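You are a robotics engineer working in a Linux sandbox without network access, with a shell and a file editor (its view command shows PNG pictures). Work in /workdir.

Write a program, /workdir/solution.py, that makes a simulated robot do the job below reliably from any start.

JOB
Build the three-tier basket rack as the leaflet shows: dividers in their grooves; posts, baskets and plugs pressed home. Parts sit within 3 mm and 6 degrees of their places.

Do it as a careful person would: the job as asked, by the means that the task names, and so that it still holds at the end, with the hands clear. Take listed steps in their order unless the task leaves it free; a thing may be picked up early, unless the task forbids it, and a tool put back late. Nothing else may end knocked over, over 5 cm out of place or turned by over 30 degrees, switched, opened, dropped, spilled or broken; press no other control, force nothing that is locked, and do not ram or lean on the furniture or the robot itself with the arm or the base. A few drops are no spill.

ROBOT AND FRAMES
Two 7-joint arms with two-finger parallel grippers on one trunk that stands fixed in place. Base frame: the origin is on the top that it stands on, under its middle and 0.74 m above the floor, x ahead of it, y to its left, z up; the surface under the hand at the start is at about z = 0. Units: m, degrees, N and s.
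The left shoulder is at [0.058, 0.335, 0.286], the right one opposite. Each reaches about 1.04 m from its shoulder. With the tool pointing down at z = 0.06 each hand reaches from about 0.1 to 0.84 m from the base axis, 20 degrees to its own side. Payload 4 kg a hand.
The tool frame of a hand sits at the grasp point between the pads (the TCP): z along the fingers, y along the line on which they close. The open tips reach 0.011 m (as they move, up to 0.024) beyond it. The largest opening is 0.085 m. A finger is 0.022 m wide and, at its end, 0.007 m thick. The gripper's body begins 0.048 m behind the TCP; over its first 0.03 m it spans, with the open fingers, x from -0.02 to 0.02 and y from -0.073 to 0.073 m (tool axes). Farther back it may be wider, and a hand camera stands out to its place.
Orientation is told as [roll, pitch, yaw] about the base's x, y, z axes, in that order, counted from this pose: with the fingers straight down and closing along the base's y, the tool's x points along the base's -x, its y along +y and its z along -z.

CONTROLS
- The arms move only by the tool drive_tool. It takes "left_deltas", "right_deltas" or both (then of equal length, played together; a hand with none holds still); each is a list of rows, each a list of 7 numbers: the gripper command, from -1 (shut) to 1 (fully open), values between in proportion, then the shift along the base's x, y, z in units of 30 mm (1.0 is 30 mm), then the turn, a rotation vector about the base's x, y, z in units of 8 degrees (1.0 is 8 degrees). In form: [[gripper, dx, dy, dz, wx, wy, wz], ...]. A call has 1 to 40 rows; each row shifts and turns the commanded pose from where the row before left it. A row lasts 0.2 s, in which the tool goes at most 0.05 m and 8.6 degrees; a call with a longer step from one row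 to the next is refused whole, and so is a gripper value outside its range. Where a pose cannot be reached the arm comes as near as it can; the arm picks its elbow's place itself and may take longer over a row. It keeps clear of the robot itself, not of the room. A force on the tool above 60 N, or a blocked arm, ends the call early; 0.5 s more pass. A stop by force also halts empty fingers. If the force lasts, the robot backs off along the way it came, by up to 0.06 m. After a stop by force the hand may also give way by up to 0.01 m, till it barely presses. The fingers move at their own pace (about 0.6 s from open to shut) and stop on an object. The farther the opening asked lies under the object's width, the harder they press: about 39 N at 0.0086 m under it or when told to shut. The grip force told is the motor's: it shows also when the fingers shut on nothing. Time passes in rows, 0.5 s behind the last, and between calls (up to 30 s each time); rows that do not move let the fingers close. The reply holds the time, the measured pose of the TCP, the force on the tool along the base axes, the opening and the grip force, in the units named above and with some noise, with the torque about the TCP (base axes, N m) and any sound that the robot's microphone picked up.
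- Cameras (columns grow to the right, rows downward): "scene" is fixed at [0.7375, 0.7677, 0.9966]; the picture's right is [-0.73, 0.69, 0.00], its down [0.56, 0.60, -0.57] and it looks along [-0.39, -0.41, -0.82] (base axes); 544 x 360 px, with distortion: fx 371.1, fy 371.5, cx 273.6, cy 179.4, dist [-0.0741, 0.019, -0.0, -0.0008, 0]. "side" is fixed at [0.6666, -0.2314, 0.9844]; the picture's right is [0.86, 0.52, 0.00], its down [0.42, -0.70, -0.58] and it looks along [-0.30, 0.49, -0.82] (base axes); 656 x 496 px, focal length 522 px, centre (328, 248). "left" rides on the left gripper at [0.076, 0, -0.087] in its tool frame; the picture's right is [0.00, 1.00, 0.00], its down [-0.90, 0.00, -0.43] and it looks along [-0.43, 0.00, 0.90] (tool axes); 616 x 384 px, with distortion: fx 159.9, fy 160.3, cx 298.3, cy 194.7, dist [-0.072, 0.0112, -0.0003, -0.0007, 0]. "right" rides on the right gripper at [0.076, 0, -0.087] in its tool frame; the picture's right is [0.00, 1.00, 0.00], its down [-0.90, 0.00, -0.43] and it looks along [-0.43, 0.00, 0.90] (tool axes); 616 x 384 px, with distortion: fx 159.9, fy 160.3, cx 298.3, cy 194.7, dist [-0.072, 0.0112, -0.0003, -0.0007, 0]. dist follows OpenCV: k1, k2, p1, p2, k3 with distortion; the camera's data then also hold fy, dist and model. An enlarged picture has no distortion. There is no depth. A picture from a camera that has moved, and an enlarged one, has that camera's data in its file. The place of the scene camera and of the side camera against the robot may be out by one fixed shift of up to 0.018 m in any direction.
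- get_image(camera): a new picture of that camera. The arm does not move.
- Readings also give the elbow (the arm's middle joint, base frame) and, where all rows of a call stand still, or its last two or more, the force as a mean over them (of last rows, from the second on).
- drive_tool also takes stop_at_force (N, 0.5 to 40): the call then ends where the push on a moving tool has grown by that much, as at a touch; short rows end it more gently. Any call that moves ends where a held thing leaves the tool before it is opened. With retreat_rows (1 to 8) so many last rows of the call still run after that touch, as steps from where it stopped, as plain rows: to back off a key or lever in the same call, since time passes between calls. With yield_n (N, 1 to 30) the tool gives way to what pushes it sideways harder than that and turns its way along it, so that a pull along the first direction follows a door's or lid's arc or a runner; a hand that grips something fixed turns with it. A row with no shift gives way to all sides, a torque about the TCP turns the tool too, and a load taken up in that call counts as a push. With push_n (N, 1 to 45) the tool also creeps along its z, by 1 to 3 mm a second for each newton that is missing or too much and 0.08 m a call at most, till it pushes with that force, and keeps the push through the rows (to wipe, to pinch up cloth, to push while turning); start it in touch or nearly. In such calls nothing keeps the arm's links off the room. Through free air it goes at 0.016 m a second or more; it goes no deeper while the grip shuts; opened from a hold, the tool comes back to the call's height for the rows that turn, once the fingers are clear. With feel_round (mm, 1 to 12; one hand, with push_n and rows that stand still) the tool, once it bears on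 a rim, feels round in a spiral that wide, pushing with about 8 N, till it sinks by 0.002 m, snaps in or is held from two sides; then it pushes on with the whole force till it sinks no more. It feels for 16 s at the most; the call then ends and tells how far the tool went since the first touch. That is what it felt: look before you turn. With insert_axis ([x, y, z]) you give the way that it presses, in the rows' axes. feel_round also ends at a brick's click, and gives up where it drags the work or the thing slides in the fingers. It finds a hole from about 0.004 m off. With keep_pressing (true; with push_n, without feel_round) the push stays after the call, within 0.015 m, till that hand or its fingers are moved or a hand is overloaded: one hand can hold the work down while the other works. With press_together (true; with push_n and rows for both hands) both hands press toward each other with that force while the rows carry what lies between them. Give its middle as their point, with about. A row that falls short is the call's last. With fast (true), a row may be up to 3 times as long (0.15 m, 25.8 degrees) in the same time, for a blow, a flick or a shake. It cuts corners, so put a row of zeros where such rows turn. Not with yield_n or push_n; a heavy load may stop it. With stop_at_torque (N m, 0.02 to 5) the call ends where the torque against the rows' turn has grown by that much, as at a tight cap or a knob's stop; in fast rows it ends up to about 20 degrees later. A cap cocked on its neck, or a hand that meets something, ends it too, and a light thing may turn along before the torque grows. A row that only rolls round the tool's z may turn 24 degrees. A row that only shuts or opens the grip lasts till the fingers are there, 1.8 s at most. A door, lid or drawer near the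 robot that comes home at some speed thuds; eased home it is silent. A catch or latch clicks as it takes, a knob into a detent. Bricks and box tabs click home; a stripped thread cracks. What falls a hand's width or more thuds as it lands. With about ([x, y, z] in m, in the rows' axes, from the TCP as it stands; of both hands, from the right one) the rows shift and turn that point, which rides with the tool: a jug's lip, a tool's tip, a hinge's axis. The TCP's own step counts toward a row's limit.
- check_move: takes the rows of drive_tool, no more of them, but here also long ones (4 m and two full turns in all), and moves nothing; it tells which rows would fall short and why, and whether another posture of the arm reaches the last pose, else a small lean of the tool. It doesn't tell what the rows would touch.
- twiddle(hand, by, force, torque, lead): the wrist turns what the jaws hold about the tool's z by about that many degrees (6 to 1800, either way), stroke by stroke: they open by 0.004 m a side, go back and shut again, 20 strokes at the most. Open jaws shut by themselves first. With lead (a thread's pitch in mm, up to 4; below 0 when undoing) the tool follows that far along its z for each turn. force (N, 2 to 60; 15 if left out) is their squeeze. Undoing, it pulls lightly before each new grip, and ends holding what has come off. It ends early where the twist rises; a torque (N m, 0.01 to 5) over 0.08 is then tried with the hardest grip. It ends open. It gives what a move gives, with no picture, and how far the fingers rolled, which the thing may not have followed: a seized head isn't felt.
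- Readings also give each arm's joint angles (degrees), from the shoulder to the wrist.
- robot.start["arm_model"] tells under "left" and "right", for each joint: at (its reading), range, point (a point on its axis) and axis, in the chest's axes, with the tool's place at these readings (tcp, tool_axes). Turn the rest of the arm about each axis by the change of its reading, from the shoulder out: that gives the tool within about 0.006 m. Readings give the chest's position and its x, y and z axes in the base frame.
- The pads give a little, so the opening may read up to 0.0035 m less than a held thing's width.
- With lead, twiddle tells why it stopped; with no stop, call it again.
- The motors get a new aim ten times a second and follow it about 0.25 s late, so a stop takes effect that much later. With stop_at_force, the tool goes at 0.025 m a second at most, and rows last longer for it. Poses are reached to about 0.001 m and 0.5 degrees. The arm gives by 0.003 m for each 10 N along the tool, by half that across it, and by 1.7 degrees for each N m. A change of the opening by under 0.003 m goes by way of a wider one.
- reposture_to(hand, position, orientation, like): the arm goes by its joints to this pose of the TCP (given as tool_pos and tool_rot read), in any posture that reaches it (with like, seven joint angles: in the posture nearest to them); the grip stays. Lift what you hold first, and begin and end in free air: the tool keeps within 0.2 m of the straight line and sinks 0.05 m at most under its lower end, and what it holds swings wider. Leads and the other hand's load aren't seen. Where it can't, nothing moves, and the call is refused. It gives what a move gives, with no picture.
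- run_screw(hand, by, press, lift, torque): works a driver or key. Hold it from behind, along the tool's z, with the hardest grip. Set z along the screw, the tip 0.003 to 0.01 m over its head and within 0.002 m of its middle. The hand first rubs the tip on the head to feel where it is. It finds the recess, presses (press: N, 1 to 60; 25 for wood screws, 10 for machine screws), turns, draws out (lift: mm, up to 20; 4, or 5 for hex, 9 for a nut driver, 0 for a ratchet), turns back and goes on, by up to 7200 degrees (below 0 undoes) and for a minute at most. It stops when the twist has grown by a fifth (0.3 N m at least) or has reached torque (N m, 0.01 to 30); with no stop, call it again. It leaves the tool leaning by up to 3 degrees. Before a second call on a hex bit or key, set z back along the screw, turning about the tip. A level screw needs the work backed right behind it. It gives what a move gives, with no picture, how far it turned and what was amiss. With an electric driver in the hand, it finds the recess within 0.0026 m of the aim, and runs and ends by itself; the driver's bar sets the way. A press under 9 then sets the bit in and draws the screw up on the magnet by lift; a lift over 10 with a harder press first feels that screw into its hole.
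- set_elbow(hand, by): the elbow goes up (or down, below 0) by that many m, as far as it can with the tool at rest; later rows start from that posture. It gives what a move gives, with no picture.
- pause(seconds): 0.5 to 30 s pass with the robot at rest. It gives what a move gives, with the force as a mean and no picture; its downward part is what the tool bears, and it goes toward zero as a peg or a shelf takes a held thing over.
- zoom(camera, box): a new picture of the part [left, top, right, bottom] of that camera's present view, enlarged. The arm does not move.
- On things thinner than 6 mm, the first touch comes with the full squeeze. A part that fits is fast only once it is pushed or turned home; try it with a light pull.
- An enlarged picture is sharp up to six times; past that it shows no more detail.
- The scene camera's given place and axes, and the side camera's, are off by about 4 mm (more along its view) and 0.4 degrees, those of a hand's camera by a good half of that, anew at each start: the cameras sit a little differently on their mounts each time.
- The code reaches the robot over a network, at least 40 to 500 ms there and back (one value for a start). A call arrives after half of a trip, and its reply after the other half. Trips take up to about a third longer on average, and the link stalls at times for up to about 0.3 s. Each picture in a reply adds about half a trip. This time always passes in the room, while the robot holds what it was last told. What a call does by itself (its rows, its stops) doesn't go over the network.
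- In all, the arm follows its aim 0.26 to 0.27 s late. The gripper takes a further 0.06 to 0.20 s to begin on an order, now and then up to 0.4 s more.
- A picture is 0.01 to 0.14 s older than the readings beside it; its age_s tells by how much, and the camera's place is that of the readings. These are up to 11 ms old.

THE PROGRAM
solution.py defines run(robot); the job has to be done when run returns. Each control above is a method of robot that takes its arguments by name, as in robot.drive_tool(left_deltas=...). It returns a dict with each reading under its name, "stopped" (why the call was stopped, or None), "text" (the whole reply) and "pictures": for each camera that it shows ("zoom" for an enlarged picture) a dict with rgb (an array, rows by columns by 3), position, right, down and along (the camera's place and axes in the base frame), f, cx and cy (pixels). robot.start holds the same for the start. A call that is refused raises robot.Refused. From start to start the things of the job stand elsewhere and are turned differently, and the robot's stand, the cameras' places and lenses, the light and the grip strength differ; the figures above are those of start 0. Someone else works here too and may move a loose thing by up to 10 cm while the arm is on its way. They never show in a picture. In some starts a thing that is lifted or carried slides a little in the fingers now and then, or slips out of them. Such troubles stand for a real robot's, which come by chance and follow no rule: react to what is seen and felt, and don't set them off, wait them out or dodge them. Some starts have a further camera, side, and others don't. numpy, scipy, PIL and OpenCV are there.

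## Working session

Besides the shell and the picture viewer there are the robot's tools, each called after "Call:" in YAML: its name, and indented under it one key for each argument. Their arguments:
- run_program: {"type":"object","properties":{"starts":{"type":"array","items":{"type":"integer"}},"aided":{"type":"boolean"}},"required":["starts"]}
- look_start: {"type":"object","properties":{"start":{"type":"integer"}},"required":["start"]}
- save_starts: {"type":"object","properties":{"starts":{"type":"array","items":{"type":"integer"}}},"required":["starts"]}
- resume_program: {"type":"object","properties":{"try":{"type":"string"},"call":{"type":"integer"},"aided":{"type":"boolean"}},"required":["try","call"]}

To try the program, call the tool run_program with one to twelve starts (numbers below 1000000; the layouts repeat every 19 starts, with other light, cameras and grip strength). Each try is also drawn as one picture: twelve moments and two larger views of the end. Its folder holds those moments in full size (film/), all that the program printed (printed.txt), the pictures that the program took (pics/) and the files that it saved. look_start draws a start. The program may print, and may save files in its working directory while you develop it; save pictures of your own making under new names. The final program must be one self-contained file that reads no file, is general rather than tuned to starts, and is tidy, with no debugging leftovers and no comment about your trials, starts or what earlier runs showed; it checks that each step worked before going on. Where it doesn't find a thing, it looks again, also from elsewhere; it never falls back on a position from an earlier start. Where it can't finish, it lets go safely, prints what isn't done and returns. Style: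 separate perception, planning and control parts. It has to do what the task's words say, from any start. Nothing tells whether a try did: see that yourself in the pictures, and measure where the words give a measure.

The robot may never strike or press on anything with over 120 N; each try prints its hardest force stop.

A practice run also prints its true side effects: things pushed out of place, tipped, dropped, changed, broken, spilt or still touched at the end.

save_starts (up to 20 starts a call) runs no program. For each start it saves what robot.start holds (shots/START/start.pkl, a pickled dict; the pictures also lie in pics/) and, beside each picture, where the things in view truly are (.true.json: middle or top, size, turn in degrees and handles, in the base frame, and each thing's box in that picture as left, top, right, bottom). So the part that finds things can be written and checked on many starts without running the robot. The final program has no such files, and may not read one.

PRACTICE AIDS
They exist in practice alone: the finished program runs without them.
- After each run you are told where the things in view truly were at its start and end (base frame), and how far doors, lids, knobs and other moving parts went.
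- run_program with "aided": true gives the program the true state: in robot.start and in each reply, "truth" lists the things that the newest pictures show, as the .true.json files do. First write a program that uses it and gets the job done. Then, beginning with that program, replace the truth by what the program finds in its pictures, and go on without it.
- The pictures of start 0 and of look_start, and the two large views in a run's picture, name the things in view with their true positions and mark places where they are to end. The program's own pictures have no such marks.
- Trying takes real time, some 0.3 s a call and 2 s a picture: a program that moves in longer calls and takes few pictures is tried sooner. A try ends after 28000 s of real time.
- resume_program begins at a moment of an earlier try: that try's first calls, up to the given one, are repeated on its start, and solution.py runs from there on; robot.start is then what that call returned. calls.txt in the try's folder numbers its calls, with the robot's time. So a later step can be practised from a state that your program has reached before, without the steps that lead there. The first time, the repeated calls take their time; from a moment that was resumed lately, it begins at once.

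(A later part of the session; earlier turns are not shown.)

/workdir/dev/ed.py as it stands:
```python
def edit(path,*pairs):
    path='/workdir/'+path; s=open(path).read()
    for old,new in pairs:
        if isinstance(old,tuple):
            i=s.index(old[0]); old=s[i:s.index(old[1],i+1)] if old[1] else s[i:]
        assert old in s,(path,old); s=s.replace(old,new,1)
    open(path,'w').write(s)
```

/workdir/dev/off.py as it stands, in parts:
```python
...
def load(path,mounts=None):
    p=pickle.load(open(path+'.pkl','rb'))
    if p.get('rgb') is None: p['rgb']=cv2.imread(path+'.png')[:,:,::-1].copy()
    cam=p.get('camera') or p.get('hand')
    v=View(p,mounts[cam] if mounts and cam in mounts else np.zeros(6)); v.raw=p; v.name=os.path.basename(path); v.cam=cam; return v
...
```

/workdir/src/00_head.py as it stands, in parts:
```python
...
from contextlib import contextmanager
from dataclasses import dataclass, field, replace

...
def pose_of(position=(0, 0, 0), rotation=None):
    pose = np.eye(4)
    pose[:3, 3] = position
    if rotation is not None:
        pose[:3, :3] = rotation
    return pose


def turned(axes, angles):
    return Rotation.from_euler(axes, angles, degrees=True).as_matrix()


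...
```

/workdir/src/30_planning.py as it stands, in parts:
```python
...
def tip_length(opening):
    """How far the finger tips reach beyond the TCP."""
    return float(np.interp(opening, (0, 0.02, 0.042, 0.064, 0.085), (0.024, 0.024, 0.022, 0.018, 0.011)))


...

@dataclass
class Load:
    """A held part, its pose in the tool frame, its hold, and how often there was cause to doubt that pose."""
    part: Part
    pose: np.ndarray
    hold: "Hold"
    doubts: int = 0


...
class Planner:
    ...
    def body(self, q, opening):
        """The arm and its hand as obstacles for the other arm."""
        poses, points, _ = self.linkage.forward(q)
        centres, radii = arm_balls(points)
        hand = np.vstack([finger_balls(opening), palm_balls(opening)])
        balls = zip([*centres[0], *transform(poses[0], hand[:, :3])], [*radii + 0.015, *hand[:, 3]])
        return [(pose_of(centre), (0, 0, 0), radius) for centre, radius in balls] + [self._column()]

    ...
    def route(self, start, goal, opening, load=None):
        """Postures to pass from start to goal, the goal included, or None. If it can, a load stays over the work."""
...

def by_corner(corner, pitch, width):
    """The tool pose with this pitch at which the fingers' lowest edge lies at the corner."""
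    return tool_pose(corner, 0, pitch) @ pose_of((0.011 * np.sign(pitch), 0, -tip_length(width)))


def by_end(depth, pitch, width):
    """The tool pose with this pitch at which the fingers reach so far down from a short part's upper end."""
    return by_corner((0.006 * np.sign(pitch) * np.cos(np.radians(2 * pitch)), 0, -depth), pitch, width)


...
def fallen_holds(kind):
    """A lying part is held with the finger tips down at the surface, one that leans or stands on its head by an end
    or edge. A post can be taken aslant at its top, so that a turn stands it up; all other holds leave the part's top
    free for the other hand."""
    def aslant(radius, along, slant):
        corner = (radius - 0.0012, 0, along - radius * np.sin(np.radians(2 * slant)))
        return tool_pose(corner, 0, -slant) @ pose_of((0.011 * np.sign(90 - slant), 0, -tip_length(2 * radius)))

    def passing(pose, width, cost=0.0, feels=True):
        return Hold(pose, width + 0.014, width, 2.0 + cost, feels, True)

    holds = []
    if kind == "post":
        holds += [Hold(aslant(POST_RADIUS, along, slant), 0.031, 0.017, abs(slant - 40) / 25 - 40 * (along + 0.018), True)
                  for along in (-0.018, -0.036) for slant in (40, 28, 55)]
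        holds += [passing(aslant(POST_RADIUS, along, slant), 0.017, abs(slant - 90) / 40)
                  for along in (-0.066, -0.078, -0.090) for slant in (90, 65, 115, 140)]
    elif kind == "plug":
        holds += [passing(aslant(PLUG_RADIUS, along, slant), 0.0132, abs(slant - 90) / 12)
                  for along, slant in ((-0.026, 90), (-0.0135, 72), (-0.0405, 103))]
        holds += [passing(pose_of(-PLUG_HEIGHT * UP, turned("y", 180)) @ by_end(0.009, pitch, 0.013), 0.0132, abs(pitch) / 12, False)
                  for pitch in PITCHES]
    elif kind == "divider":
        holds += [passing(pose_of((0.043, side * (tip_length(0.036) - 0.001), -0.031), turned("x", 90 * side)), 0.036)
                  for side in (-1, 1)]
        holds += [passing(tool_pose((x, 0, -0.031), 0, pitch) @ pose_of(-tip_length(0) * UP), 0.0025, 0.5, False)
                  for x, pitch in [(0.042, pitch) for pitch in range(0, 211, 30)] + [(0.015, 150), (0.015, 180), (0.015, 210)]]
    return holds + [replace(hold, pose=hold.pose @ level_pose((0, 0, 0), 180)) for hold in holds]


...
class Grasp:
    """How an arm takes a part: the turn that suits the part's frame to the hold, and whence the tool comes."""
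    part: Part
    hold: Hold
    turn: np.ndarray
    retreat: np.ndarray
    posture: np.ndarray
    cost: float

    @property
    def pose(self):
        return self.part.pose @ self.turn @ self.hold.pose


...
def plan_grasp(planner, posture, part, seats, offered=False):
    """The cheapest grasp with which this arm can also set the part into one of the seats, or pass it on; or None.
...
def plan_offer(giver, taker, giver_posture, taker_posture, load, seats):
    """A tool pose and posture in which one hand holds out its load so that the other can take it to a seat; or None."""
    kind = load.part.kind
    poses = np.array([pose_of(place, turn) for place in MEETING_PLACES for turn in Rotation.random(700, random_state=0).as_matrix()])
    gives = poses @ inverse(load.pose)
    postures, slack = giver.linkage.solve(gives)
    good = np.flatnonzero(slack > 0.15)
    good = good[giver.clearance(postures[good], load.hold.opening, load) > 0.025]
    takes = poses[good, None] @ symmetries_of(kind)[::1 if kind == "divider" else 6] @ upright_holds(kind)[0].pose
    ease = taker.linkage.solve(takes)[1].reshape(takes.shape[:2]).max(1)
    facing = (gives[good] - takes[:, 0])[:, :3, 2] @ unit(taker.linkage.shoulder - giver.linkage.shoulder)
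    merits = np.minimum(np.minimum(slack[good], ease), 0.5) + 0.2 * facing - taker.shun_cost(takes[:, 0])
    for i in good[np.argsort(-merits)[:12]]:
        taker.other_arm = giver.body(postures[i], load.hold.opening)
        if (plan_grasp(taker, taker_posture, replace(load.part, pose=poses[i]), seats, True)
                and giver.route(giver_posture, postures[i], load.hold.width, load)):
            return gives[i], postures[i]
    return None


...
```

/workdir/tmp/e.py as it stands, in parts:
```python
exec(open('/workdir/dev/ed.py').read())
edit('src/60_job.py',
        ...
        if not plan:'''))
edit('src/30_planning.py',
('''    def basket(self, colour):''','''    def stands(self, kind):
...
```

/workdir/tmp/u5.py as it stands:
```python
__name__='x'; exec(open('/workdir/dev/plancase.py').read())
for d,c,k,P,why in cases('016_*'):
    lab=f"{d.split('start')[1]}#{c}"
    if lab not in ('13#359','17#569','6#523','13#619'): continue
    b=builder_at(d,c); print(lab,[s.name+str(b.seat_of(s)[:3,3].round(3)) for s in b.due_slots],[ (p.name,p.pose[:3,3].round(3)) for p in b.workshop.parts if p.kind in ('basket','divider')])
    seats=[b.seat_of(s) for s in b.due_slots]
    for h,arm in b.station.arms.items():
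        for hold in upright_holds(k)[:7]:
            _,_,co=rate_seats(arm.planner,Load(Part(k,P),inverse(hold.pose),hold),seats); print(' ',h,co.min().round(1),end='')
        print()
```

```bash
cd /workdir && python - <<'E'
exec(open('/workdir/dev/ed.py').read())
s=open('src/30_planning.py').read()
i=s.index('@dataclass\nclass Hold:'); j=s.index('def by_corner'); h=s[i:j]; s=s[:i]+s[j:]
s=s.replace('@dataclass\nclass Load:',h+'@dataclass\nclass Load:').replace('hold: "Hold"','hold: Hold')
open('src/30_planning.py','w').write(s)
E
OMP_NUM_THREADS=1 python tmp/u5.py
```

```text
13#359 ['divider on the pink basket[0.218 0.3   0.181]'] [('blue basket', array([0.218, 0.3  , 0.072])), ('pink basket', array([0.218, 0.3  , 0.177])), ('yellow basket', array([0.22 , 0.605, 0.06 ])), ('divider', array([0.219, 0.341, 0.076])), ('divider', array([0.385, 0.684, 0.061])), ('divider', array([0.217, 0.26 , 0.076]))]
  left inf  left 0.7  left inf  left 0.2  left inf  left 0.2  left inf
  right 0.2  right 0.2  right 2.3  right 1.9  right 1.9  right inf  right inf
13#619 ['divider on the pink basket[0.216 0.299 0.181]'] [('blue basket', array([0.218, 0.3  , 0.072])), ('pink basket', array([0.216, 0.299, 0.177])), ('yellow basket', array([0.217, 0.3  , 0.282])), ('divider', array([0.219, 0.341, 0.076])), ('divider', array([0.217, 0.26 , 0.076])), ('divider', array([0.21 , 0.277, 0.155]))]
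  left inf  left inf  left inf  left inf  left inf  left inf  left inf
  right inf  right inf  right inf  right inf  right inf  right inf  right inf
17#569 ['post on the pink basket[0.151 0.409 0.27 ]'] [('blue basket', array([0.218, 0.298, 0.072])), ('pink basket', array([0.217, 0.299, 0.177])), ('yellow basket', array([0.219, 0.604, 0.06 ])), ('divider', array([0.218, 0.34 , 0.076])), ('divider', array([0.218, 0.26 , 0.076])), ('divider', array([0.217, 0.299, 0.181]))]
  left 0.4  left 0.1  left 0.1  left 0.0  left 0.0  left 0.0  left 0.0
  right inf  right inf  right inf  right inf  right inf  right inf  right inf
6#523 ['post on the pink basket[0.153 0.409 0.27 ]'] [('blue basket', array([0.219, 0.298, 0.073])), ('pink basket', array([0.219, 0.299, 0.178])), ('yellow basket', array([0.221, 0.604, 0.06 ])), ('divider', array([0.219, 0.259, 0.077])), ('divider', array([0.219, 0.339, 0.077])), ('divider', array([0.217, 0.299, 0.182]))]
  left 0.4  left 0.1  left 0.1  left 0.0  left 0.0  left 0.0  left 0.0
  right inf  right inf  right inf  right inf  right inf  right inf  right inf
```

```bash
cd /workdir && python - <<'E'
exec(open('/workdir/dev/ed.py').read())
edit('src/30_planning.py',
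('''    for i in good[np.argsort(-merits)[:12]]:
        taker.other_arm = giver.body(postures[i], load.hold.opening)
        if (plan_grasp(taker, taker_posture, replace(load.part, pose=poses[i]), seats, True)
                and giver.route(giver_posture, postures[i], load.hold.width, load)):
''','''    workshop = copy(taker.workshop)
    for i in good[np.argsort(-merits)[:12]]:
        offered = replace(load.part, pose=poses[i])
        workshop.parts = [offered if part is load.part else part for part in taker.workshop.parts]
        planner = replace(taker, workshop=workshop, other_arm=giver.body(postures[i], load.hold.opening))
        if plan_grasp(planner, taker_posture, offered, seats, True) and giver.route(giver_posture, postures[i], load.hold.width, load):
'''),
('''        holds += [passing(pose_of((0.043, side * (tip_length(0.036) - 0.001), -0.031), turned("x", 90 * side)), 0.036)
                  for side in (-1, 1)]
''','''        holds += [passing(across(side, roll, pitch), 0.036 * np.cos(np.radians(roll)), (abs(roll) + abs(pitch)) / 15)
                  for side in (-1, 1) for roll, pitch in ((0, 0), (0, -22), (0, 22), (-10, 0), (10, 0), (-20, 0), (20, 0), (-30, 0), (30, 0))]
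'''),
('''    def passing(pose, width, cost=0.0, feels=True):
''','''    def across(side, roll, pitch):
        depth = 0.001 + 0.018 * abs(np.sin(np.radians(roll)))
        return pose_of((0.045, 0, -0.031), turned("x", 90 * side + roll)) @ by_end(depth, pitch, 0.036)

    def passing(pose, width, cost=0.0, feels=True):
'''))
edit('src/00_head.py',("from dataclasses","from copy import copy\nfrom dataclasses"))
E
OMP_NUM_THREADS=1 python dev/plancase.py '016_start1[023]'
```

```text
10#147 met something post [281.  -8.  20.] 90 ['l:6.8P w17 route=True offer=True', 'r:4.3 w17 route=True'] 7s
10#407 cannot be taken divider [387. 581.  26.] 62 ['l:5.0P w34 route=True offer=False', 'r:-'] 17s
12#313 met something divider [448. 507.  13.] 90 ['l:6.1P w36 route=True offer=True', 'r:-'] 4s
13#359 shut at divider [212. 301. 154.] 87 ['l:3.4P w36 route=True offer=True', 'r:5.6P w35 route=True offer=True'] 7s
13#449 cannot meet divider [210. 299. 155.] 88 ['l:3.5P w36 route=True offer=True', 'r:6.1P w36 route=True offer=True'] 8s
13#511 shut at post [375.  86.  22.] 90 ['l:5.6P w17 route=True offer=True', 'r:5.4P w17 route=True offer=True'] 8s
13#619 cannot meet divider [388. 661.  28.] 90 ['l:2.8P w36 route=True offer=False', 'r:-'] 16s
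13#940 cannot be taken plug [357. 358.  24.] 94 ['l:5.1P w13 route=True offer=True', 'r:5.4P w13 route=True offer=True'] 12s
```

```bash
cd /workdir && wc -l src/*.py dev/* && cat dev/build && cat src/00_head.py src/10_kit.py
```

```text
   116 src/00_head.py
   156 src/10_kit.py
   265 src/20_perception.py
   347 src/25_edges.py
   585 src/30_planning.py
   210 src/40_control.py
   236 src/50_scout.py
   309 src/60_job.py
     5 dev/build
    99 dev/debug.py
    62 dev/drops.py
   124 dev/e1.py
   153 dev/e2.py
     7 dev/ed.py
     3 dev/ev
    91 dev/fake.py
    12 dev/fake2.py
    44 dev/geo1.py
    38 dev/geo2.py
    33 dev/geo3.py
    16 dev/geo4.py
    10 dev/geo5.py
    46 dev/kin.py
    34 dev/kin_only.py
     3 dev/lg
    11 dev/lg2
    63 dev/lib0.py
     5 dev/mm
    41 dev/off.py
    48 dev/plancase.py
    21 dev/s1.py
     7 dev/tags
  3200 total
#!/bin/bash
# dev/build            -> final file;   dev/build extra.py ... -> with debug and extras appended
cd /workdir
if [ $# -eq 0 ]; then cat src/*.py > solution.py; else cat src/*.py dev/debug.py "$@" > solution.py; fi
python -c "import ast;ast.parse(open('solution.py').read())" && wc -l solution.py
"""Builds the three-tier basket rack.

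The parts of this file, in order: the kit's measures, perception, planning, control and the job.
Poses are 4 x 4 matrices in the base frame; lengths are in m, angles in degrees unless named otherwise.
"""
import heapq
import itertools
from collections import Counter
from contextlib import contextmanager
from copy import copy
from dataclasses import dataclass, field, replace

import cv2
import numpy as np
from scipy.optimize import least_squares
from scipy.spatial.transform import Rotation

HANDS = ("left", "right")
UP = np.array([0.0, 0.0, 1.0])


class Trouble(Exception):
    """A step did not work."""


class Lost(Trouble):
    """A part is not where it was thought to be; it may be round the place."""

    def __init__(self, part, what, place=None):
        super().__init__(f"the {part.name} {what}")
        self.part, self.place = part, part.pose[:3, 3] if place is None else place


class Hopeless(Exception):
    """The job cannot go on."""


# ======================================================================================
# Poses
# ======================================================================================

def pose_of(position=(0, 0, 0), rotation=None):
    pose = np.eye(4)
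    pose[:3, 3] = position
    if rotation is not None:
        pose[:3, :3] = rotation
    return pose


def turned(axes, angles):
    return Rotation.from_euler(axes, angles, degrees=True).as_matrix()


def level_pose(position, yaw=0.0):
    return pose_of(position, turned("z", yaw))


FINGERS_DOWN = np.diag([-1.0, 1.0, -1.0])


def tool_pose(position, yaw=0.0, pitch=0.0, roll=0.0):
    return pose_of(position, turned("xyz", [roll, pitch, yaw]) @ FINGERS_DOWN)


def shifted(pose, shift):
    moved = pose.copy()
    moved[..., :3, 3] += shift
    return moved


def inverse(pose):
    return np.linalg.inv(pose)


def transform(pose, points):
    return np.asarray(points, float) @ pose[:3, :3].T + pose[:3, 3]


def nudged(pose, step):
    """The pose after a shift and a rotation vector (rad), both in its own axes."""
    return pose @ pose_of(step[:3], Rotation.from_rotvec(step[3:6]).as_matrix())


def yaw_of(pose):
    return bearing_of(pose[:3, 0])


def lean_of(pose):
    return np.degrees(np.arccos(np.clip(pose[2, 2], -1, 1)))


def angle_between(a, b):
    return np.degrees(Rotation.from_matrix(a[:3, :3].T @ b[:3, :3]).magnitude())


def gap_between(a, b):
    return np.linalg.norm(a[:3, 3] - b[:3, 3])


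def unit(vectors):
    vectors = np.asarray(vectors, float)
    return vectors / np.maximum(np.linalg.norm(vectors, axis=-1, keepdims=True), 1e-12)


def bearing_of(direction):
    return np.degrees(np.arctan2(direction[1], direction[0]))


def lattice(*axes):
    return np.array(list(itertools.product(*axes)), float)


def box_corners(middle, half):
    return np.asarray(middle, float) + lattice((-1, 1), (-1, 1), (-1, 1)) * half


# ======================================================================================
# The kit. Each part's frame sits in the middle of its top, z up, x along its long side.
# ======================================================================================

TABLE, BOARD = 0.0, 0.012
BLUE_TOP = BOARD + 0.060
RIM = (0.114, 0.068)
BASKET_HEIGHT = 0.048
SOCKETS = lattice((-0.110, 0.110), (-0.066, 0.066), (0,))
TIER = 0.105
POST_LENGTH, POST_RADIUS, SPIGOT = 0.105, 0.0085, 0.012
DIVIDER_HEIGHT = 0.049
PLUG_HEIGHT, PLUG_RADIUS, PLUG_DOME = 0.023, 0.010, 0.0125
HEIGHT = {"basket": BASKET_HEIGHT, "post": POST_LENGTH, "divider": DIVIDER_HEIGHT, "plug": PLUG_HEIGHT}
COUNT = {"basket": 3, "post": 8, "divider": 4, "plug": 4}

# Room that the arms keep out of, as boxes (pose, half sizes, rounding): the pole between the arms and the walls;
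# and, counted from the blue basket, the leaflet that leans behind the kit and the empty strip in front of it.
ROOM = [(pose_of((0, 0, 0.5)), (0.01, 0.01, 0.5), 0.05), (pose_of((-0.73, 0, 0)), (0.5, 2, 2), 0), (pose_of((0, 1.5, 0)), (2, 0.5, 2), 0)]
ROUND_KIT = [(pose_of((-0.183, 0.31, 0.068), turned("y", -25)), (0.01, 0.22, 0.16), 0),
             (pose_of((0.182, -0.115, -0.053)), (0.013, 0.086, 0.007), 0)]

# Solids as rounded boxes: middle, half sizes, rounding.
SOLIDS = {
    "basket": [((0, s * 0.071, -0.026), (0.115, 0.007, 0.022), 0) for s in (-1, 1)]
    + [((s * 0.115, 0, -0.024), (0.007, 0.078, 0.024), 0) for s in (-1, 1)]
    + [((0, 0, -0.046), (0.110, 0.066, 0.002), 0)],
    "post": [((0, 0, -POST_LENGTH / 2), (0, 0, POST_LENGTH / 2 - 0.006), POST_RADIUS)],
    "divider": [((0, 0, -0.031), (0.061, 0.0012, 0.018), 0), ((0, 0, -0.007), (0.018, 0.0012, 0.007), 0)],
    "plug": [((0, 0, -PLUG_HEIGHT / 2), (0, 0, 0.003), PLUG_RADIUS)],
    "leg": [((0, 0, -0.030), (0, 0, 0.020), 0.009), ((0, 0, -0.056), (0.008, 0.008, 0), 0.006)],
    "post holder": [((0, 0, -0.101), (0.014, 0.024, 0.006), 0.001)],
    "divider holder": [((0, 0, -0.040), (0.027, 0.008, 0.009), 0)],
    "ground": [((0, 0, -0.05), (1.5, 1.5, 0.05), 0)],
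}


def _balls(points, radius):
    return np.column_stack([points, np.full(len(points), radius)])


# The same solids as balls (x, y, z, radius), for a part that is carried.
BALLS = {
    "basket": np.vstack([
        _balls(lattice(np.linspace(-0.114, 0.114, 13), (-0.070, 0.070), (-0.008,)), 0.008),
        _balls(lattice((-0.114, 0.114), np.linspace(-0.05, 0.05, 6), (-0.008,)), 0.008),
        _balls(lattice(np.linspace(-0.099, 0.099, 11), np.linspace(-0.055, 0.055, 6), (-0.040,)), 0.008)]),
    "post": _balls(lattice((0,), (0,), np.linspace(-0.097, -0.008, 9)), POST_RADIUS),
    "divider": _balls(lattice(np.linspace(-0.057, 0.057, 11), (0,), (-0.045, -0.031, -0.017)), 0.004),
    "plug": _balls(lattice((0,), (0,), (-0.009, -0.014)), 0.009),
}


@dataclass(eq=False)
class Part:
    kind: str
    pose: np.ndarray
    colour: str = ""
    fitted: bool = False
    examined: bool = False

    @property
    def name(self):
        return f"{self.colour} {self.kind}".strip()

    @property
    def fallen(self):
        return lean_of(self.pose) > 35


def symmetries_of(kind):
    return np.array([level_pose((0, 0, 0), yaw) for yaw in range(0, 360, 15 if kind in ("post", "plug") else 180)])


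def turned_like(kind, pose, other):
    """Of the poses that are the same for the part, the one nearest to another."""
    return min(pose @ symmetries_of(kind), key=lambda option: angle_between(option, other))


def misplacement(kind, pose, seat):
    """The most that a part is off a seat to the side, and the most that it is too high or too low."""
    marks = {"basket": SOCKETS, "divider": lattice((-0.055, 0.055), (0,), (-0.013, -0.045))}.get(kind, [(0, 0, 0), -HEIGHT[kind] * UP])
    misses = transform(turned_like(kind, pose, seat), marks) - transform(seat, marks)
    return np.linalg.norm(misses[:, :2], axis=1).max(), np.abs(misses[:, 2]).max()


def is_home(kind, pose, seat):
    return np.less(misplacement(kind, pose, seat), (0.0045, 0.0025)).all()


def has_entered(kind, pose, seat):
    return np.less(misplacement(kind, pose, seat), (0.006, 0.009)).all()


def middle_of(kind, pose):
    return transform(pose, (0, 0, -HEIGHT[kind] / 2))


def corners_of(kind, pose, margin=0.0):
    """The corners of the boxes that hold a part."""
    return transform(pose, np.vstack([box_corners(middle, np.add(half, rounding + margin)) for middle, half, rounding in SOLIDS[kind]]))


def laid(kind, yaw, surface):
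    """The pose of a part that lies over the origin: a divider on its face, another with its x down."""
    rotation = turned("z", yaw) @ turned("x" if kind == "divider" else "y", 90)
    rise = {"post": POST_RADIUS, "plug": PLUG_RADIUS, "divider": 0.0012}[kind]
    return pose_of((surface + rise) * UP + rotation[:, 2] * HEIGHT[kind] / 2, rotation)


def standing(kind, surface):
    """The poses, over the origin, in which a part may stand on a surface or in its holder."""
    top = surface + HEIGHT[kind] + (0.0025 if kind == "post" else 0)
    return [level_pose(top * UP, yaw) for yaw in np.arange(0, 180, 7.5 if kind == "divider" else 180)]


def upside_down(kind, surface):
    return [pose_of(surface * UP, turned("y", 180))] if kind == "plug" else []


def lying(kind, surface):
    """The poses, over the origin, in which a part may lie after a fall."""
    return [laid(kind, yaw, surface) for yaw in np.arange(0, 360, 20 if kind == "plug" else 7.5)] + upside_down(kind, surface)


@dataclass(eq=False)
class Slot:
    """A part's place in the frame of the basket that bears it; the part that is in it, and whether that is known to be home."""
    kind: str
    base: str
    pose: np.ndarray
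    colour: str = ""
    part: Part = None
    done: bool = False

    @property
    def name(self):
        return f"{self.colour} {self.kind} on the {self.base} basket".strip()


def leaflet():
    """The leaflet's steps after the first, which stands built; the slots of a step have no order."""
    def dividers(base, *places):
        return [Slot("divider", base, level_pose((x, 0, 0.004), 90)) for x in places]

    def corners(kind, base, rise):
        return [Slot(kind, base, pose_of(socket + rise * UP)) for socket in SOCKETS]

    def basket(colour, base):
        return [Slot("basket", base, pose_of(TIER * UP), colour)]

    return [dividers("blue", -0.040, 0.040), corners("post", "blue", POST_LENGTH - SPIGOT), basket("pink", "blue"),
            dividers("pink", 0), corners("post", "pink", POST_LENGTH - SPIGOT), basket("yellow", "pink"),
            dividers("yellow", 0), corners("plug", "yellow", PLUG_DOME)]
```

```bash
cd /workdir && cat src/60_job.py
```

```text
# ======================================================================================
# The job
# ======================================================================================

class Builder:
    """Takes the leaflet's steps."""

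    ENTRY = {"post": SPIGOT, "plug": PLUG_HEIGHT - PLUG_DOME, "basket": 0.010, "divider": 0.045}
    MOST_FAILURES = 12

    def __init__(self, robot):
        self.workshop = Workshop()
        self.station = Station(robot, self.workshop)
        self.scout = Scout(self.station, self.workshop)
        self.steps = leaflet()
        self.slots = [slot for step in self.steps for slot in step]

    @property
    def due_slots(self):
        """The open slots of the first step that is not done."""
        return next(filter(None, ([slot for slot in step if not slot.done] for step in self.steps)), [])

    @property
    def loaded_arm(self):
        return next((arm for arm in self.station.arms.values() if arm.load), None)

    def seat_of(self, slot):
        return self.workshop.basket(slot.base).pose @ slot.pose

    def build(self):
        self.scout.survey()
        failures, trouble = Counter(), None
        while slots := self.due_slots:
            try:
                if trouble:
                    self.recover(trouble, slots)
                elif any(slot.part for slot in slots):
                    self.secure(next(slot for slot in slots if slot.part))
                else:
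                    self.fill_one(slots)
                trouble = None
            except Trouble as new:
                trouble = new
                print(f"{slots[0].name}: {trouble}")
                failures[slots[0].name] += 1
                if failures[slots[0].name] > self.MOST_FAILURES:
                    raise Hopeless("a step keeps failing") from trouble

    def recover(self, trouble, slots):
        """Finds a lost part again. One with which the hand keeps failing is put down, and looked at anew."""
        if arm := self.loaded_arm:
            arm.load.doubts += 1
            if arm.load.doubts > 2:
                raise Lost(self.put_down(arm), "was put down")
        elif isinstance(trouble, Lost):
            self.workshop.parts.remove(trouble.part)
            part = self.scout.find(trouble.part.kind, trouble.part.colour, trouble.place, [self.seat_of(slot) for slot in slots])
            for slot in slots:
                if part and has_entered(part.kind, part.pose, self.seat_of(slot)):
                    slot.part = part

    def fill_one(self, slots):
        kind, colour, base = slots[0].kind, slots[0].colour, self.workshop.basket(slots[0].base)
        seats = [self.seat_of(slot) for slot in slots]
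        if not self.loaded_arm:
            hand, grasp = self.choose_grasp(kind, colour, seats)
            if kind == "basket" and grasp.part.pose[2, 3] < base.pose[2, 3] + BASKET_HEIGHT:
                self.check_tier(slots[0], hand, grasp)
            self.fetch(hand, grasp)
        if self.loaded_arm.load.hold.passing:
            self.hand_over(self.loaded_arm, seats)
        self.insert(self.loaded_arm, *self.bring(self.loaded_arm, base, slots))

    def check_tier(self, slot, hand, grasp):
        """Looks whether the tier under a basket's slot is whole, and aims the slot at the tops of its posts. The hand looks
        turned as it will hold the basket, so that its camera errs alike both times. If the basket had gone astray, it may
        have struck the dividers."""
        arm, base = self.station.arms[hand], self.workshop.basket(slot.base)
        posts, dividers = ([below for below in self.slots if (below.base, below.kind) == (slot.base, kind)] for kind in ("post", "divider"))
        load = Load(grasp.part, inverse(grasp.hold.pose), grasp.hold)
        tool = plan_seat(arm.planner, grasp.posture, load, [self.seat_of(slot)])[1] @ grasp.hold.pose
        poses = self.scout.measure_posts(base, [post.pose for post in posts], hand, yaw_of(tool))
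        poses += [self.scout.inspect("divider", "", self.seat_of(divider)) for divider in dividers if grasp.part.examined]
        for below, pose in zip(posts + dividers, poses):
            below.done = pose is not None and is_home(below.kind, pose, self.seat_of(below))
        if not all(below.done for below in posts + dividers):
            raise Trouble("a part under it is no longer home")
        slot.pose = fit_on_points(pose_of(TIER * UP), SOCKETS, transform(inverse(base.pose), np.array(poses)[:4, :3, 3]))

    # --- Taking a part ---

    def choose_grasp(self, kind, colour, seats):
        """The hand and grasp for one of the loose parts."""
        if not self.workshop.loose(kind, colour) and not self.scout.find(kind, colour, None, seats):
            raise Hopeless(f"a {colour or 'further'} {kind} is not to be seen")
        for part in self.workshop.in_turn(kind, colour):
            grasps = {hand: plan_grasp(arm.planner.alone(), arm.posture, part, seats) for hand, arm in self.station.arms.items()}
            for hand in sorted(filter(grasps.get, HANDS), key=lambda hand: grasps[hand].cost + 0.6 * self.station.is_parked(hand)):
                arm, grasp = self.station.arms[hand], grasps[hand]
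                if arm.planner.alone().route(arm.posture, grasp.posture, grasp.hold.opening):
                    return hand, grasp
        raise Lost(part, "cannot be taken where it is thought to be")

    def fetch(self, hand, grasp):
        """Takes and lifts a loose part, after a last look at it."""
        arm, part, kind = self.station.use(hand), grasp.part, grasp.part.kind
        arm.set_opening(grasp.hold.opening)
        above = shifted(grasp.pose, grasp.retreat + 0.06 * (kind == "divider" and not part.examined) * grasp.pose[:3, 1])
        arm.travel(above, arm.linkage.solve(above, near=grasp.posture)[0][0])
        examined, part.examined = part.examined, False
        if not examined and not self.scout.confirm(hand, part):
            raise Lost(part, "is not where it was seen")
        load = self.grip(arm, grasp)
        self.workshop.vacant.append(Part(kind, part.pose))
        arm.load, start = load, arm.pose
        if arm.probe(grasp.retreat, 12):
            arm.probe((start - arm.pose)[:3, 3], 4)
            self.let_go(arm, self.workshop.vacant.pop().pose, False)
            raise Lost(part, "does not come free")

    def grip(self, arm, grasp):
        """Moves the open fingers round a part and shuts them on it; gives the load."""
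        hold, way = grasp.hold, -unit(grasp.retreat)
        arm.move_to(shifted(grasp.pose, grasp.retreat))
        goal = shifted(grasp.pose, -0.008 * hold.feels * way)
        arm.probe((goal - arm.pose)[:3, 3], 6)
        blocked = (goal - arm.pose)[:3, 3] @ way > 0.003
        if not blocked:
            if gap_between(goal, arm.pose) > 0.0012:
                arm.move_to(goal)
            if hold.feels:
                arm.probe(0.012 * way, 2.5)
            arm.set_opening(0)
        if blocked or abs(arm.opening - hold.width) > min(0.004, 0.6 * hold.width):
            width = arm.opening
            arm.planner.shunned.append(grasp.pose)
            arm.set_opening(hold.opening)
            arm.glide(grasp.retreat)
            raise Lost(grasp.part, "was missed: the fingers " + ("met something" if blocked else f"shut at {width * 1000:.0f} mm"))
        miss = (inverse(arm.pose) @ grasp.pose)[:3, 3] * (1, 0, 1)
        return Load(grasp.part, shifted(inverse(hold.pose), miss), hold, int(lean_of(grasp.part.pose) > 2))

    def hand_over(self, giver, seats):
        """Passes a part that was picked up from a fall to the other hand, which takes it by its top."""
        taker, load = self.station.other(giver.hand), giver.load
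        places = seats + [place.pose for place in self.workshop.stands(load.part.kind)]
        self.station.use(giver.hand)
        offer = plan_offer(giver.planner, taker.planner, giver.posture, taker.posture, load, places)
        if offer is None:
            raise Trouble(f"the hands cannot meet to pass the {load.part.name}")
        giver.travel(*offer)
        self.scout.measure_load(giver)
        planner = self.station.mind(taker.hand).planner
        grasp = plan_grasp(planner, taker.posture, load.part, seats, True) or plan_grasp(planner, taker.posture, load.part, places, True)
        if grasp is None:
            raise Trouble(f"the {taker.hand} hand cannot get at the {load.part.name}")
        taker.set_opening(grasp.hold.opening)
        taker.travel(shifted(grasp.pose, grasp.retreat), grasp.posture)
        taken = self.grip(taker, grasp)
        giver.load, taker.load = None, replace(taken, doubts=1)
        giver.set_opening(load.hold.opening)
        giver.glide(-0.06 * giver.pose[:3, 2])

    # --- Putting it in ---

    def bring(self, arm, base, slots):
        """Carries the load above one of the slots; gives that slot and the part's pose in it."""
        kind = arm.load.part.kind
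        for _ in range(3):
            plan = plan_seat(self.station.use(arm.hand).planner, arm.posture, arm.load, [self.seat_of(slot) for slot in slots])
            if plan is None:
                raise Lost(self.put_down(arm), f"cannot be brought to its place by the {arm.hand} hand")
            which, seat, posture = plan
            local, before = inverse(base.pose) @ seat, arm.load.pose
            arm.travel(shifted(seat @ inverse(before), HOVER[kind] * UP), posture)
            self.scout.measure_load(arm)
            if angle_between(before, arm.load.pose) < 5:
                break
        if kind != "basket":
            self.scout.measure_basket(base, self.station.cameras[arm.hand].view(transform(base.pose, HOLES), 2))
        return slots[which], base.pose @ local

    def _has_gone_in(self, arm, seat, snaps):
        """Whether a load that has touched down is in its place in the rack; a post or plug is pressed to find out."""
        kind = arm.load.part.kind
        if kind == "basket":
            self.scout.measure_load(arm)
        elif kind != "divider":
            arm.push_down(14)
        most = {"basket": 0.006, "divider": 0.008}.get(kind, 0.005)
        return self.station.link.snaps > snaps or misplacement(kind, arm.load_pose, seat)[1] < most

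    def feel_into(self, arm, seat, doubts, is_in):
        """Lowers the load toward a seat, feeling round for it until it is in; tells whether it got there."""
        kind = arm.load.part.kind
        clear = self.ENTRY[kind] + 0.007
        for offset in search_pattern(kind, seat, doubts):
            arm.move_to(shifted(seat @ inverse(arm.load.pose), offset + clear * UP), 0.0007)
            if arm.probe(-(clear + 0.008) * UP, 4) and is_in():
                return True
            arm.probe((seat[2, 3] + clear - arm.load_pose[2, 3]) * UP, 8)
        arm.glide((HOVER[kind] - clear) * UP)
        return False

    def insert(self, arm, slot, seat):
        """Sets the load into its place and lets go of it there. Only what has snapped home is done with."""
        snaps = self.station.link.snaps
        if not self.feel_into(arm, seat, arm.load.doubts, lambda: self._has_gone_in(arm, seat, snaps)):
            raise Trouble(f"the {arm.load.part.name} did not go in")
        slot.part = self.let_go(arm, seat, True)
        slot.done = slot.kind in ("post", "plug") and self.station.link.snaps > snaps

    def let_go(self, arm, pose, fitted):
        part, hold, arm.load = arm.load.part, arm.load.hold, None
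        part.pose, part.fitted = pose, fitted
        arm.set_opening(hold.opening)
        arm.glide(HOVER[part.kind] * UP)
        return part

    def secure(self, slot):
        """Makes sure by sight and by pressing on it that the part in a slot is home."""
        part, slot.part = slot.part, None
        kind, seat = part.kind, turned_like(part.kind, self.seat_of(slot), part.pose)
        part.fitted, felt_home = False, False
        for presses in range(3):
            pose = self.scout.inspect(kind, part.colour, seat)
            if pose is None:
                raise Lost(part, "is not in its place")
            part.pose, part.examined = pose, True
            if not has_entered(kind, pose, seat):
                break
            if (felt_home and lean_of(pose) < 1.5) or (is_home(kind, pose, seat) and (presses or kind == "divider")):
                part.pose, part.fitted, part.examined = shifted(seat, (pose - seat)[:3, 3] * (1, 1, 0)), True, False
                slot.part, slot.done = part, True
                return
            felt_home = self.press(part, seat[2, 3] - pose[2, 3], self.workshop.basket(slot.base)) < 0.0015
        raise Trouble(f"the {part.name} is not home")

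    def press(self, part, sink, base):
        """Presses a finger tip on the middle of a part that should sink by so much; gives how far it stayed above that."""
        place, retreat = transform(part.pose, (0, 0, FLOOR_LEVEL if part.kind == "basket" else 0)), 0.035 * UP
        plans = {hand: plan_press(arm.planner.alone(), arm.posture, place, retreat, [part, base])
                 for hand, arm in self.station.arms.items()}
        hand = min(HANDS, key=lambda hand: plans[hand][0] + 1.5 * self.station.is_parked(hand) if plans[hand] else np.inf)
        if plans[hand] is None:
            raise Trouble(f"no hand reaches the top of the {part.name}")
        _, goal, posture = plans[hand]
        arm = self.station.use(hand)
        arm.set_opening(0)
        arm.travel(shifted(goal, retreat), posture)
        touched = arm.probe(-retreat + (sink - 0.004) * UP, 3)
        if touched:
            arm.push_down(14)
        height = arm.pose[2, 3] - goal[2, 3] - sink
        arm.glide(retreat + 0.02 * UP)
        return height if touched else np.inf

    # --- Letting go without a result ---

    def put_down(self, arm):
        """Sets the load where such a part stood; one that is not yet held by its top goes back where it lay."""
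        kind = arm.load.part.kind
        places = self.workshop.vacant[-1:] if arm.load.hold.passing else self.workshop.stands(kind)
        plan = places and plan_seat(self.station.use(arm.hand).planner, arm.posture, arm.load, [place.pose for place in places])
        if not plan:
            raise Trouble(f"there is no place to put the {arm.load.part.name} down")
        which, seat, posture = plan
        arm.travel(shifted(seat @ inverse(arm.load.pose), HOVER[kind] * UP), posture)
        if not self.feel_into(arm, seat, 2, lambda: kind in ("basket", "plug") or arm.load_pose[2, 3] - seat[2, 3] < 0.005):
            raise Trouble(f"the {arm.load.part.name} did not go back into its holder")
        self.workshop.vacant.remove(places[which])
        return self.let_go(arm, seat, False)

    def lower(self, arm):
        """Lowers the load where it is, until something bears it."""
        for _ in range(4):
            if arm.probe(-0.12 * UP, 4):
                break
        self.let_go(arm, arm.load_pose, False)

    def finish(self):
        """Leaves both hands empty and clear of the work."""
        for release in (self.put_down, self.lower):
            if self.loaded_arm:
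                with reporting():
                    release(self.loaded_arm)
        for hand in HANDS:
            with reporting():
                self.station.park(hand)


@contextmanager
def reporting():
    try:
        yield
    except (Trouble, Hopeless) as trouble:
        print(f"Stopped: {trouble}.")


def run(robot):
    builder = Builder(robot)
    with reporting():
        builder.build()
    builder.finish()
    for slot in builder.slots:
        if not slot.done:
            print(f"Not done: the {slot.name}.")
    if not builder.due_slots:
        print("The rack is built.")
```

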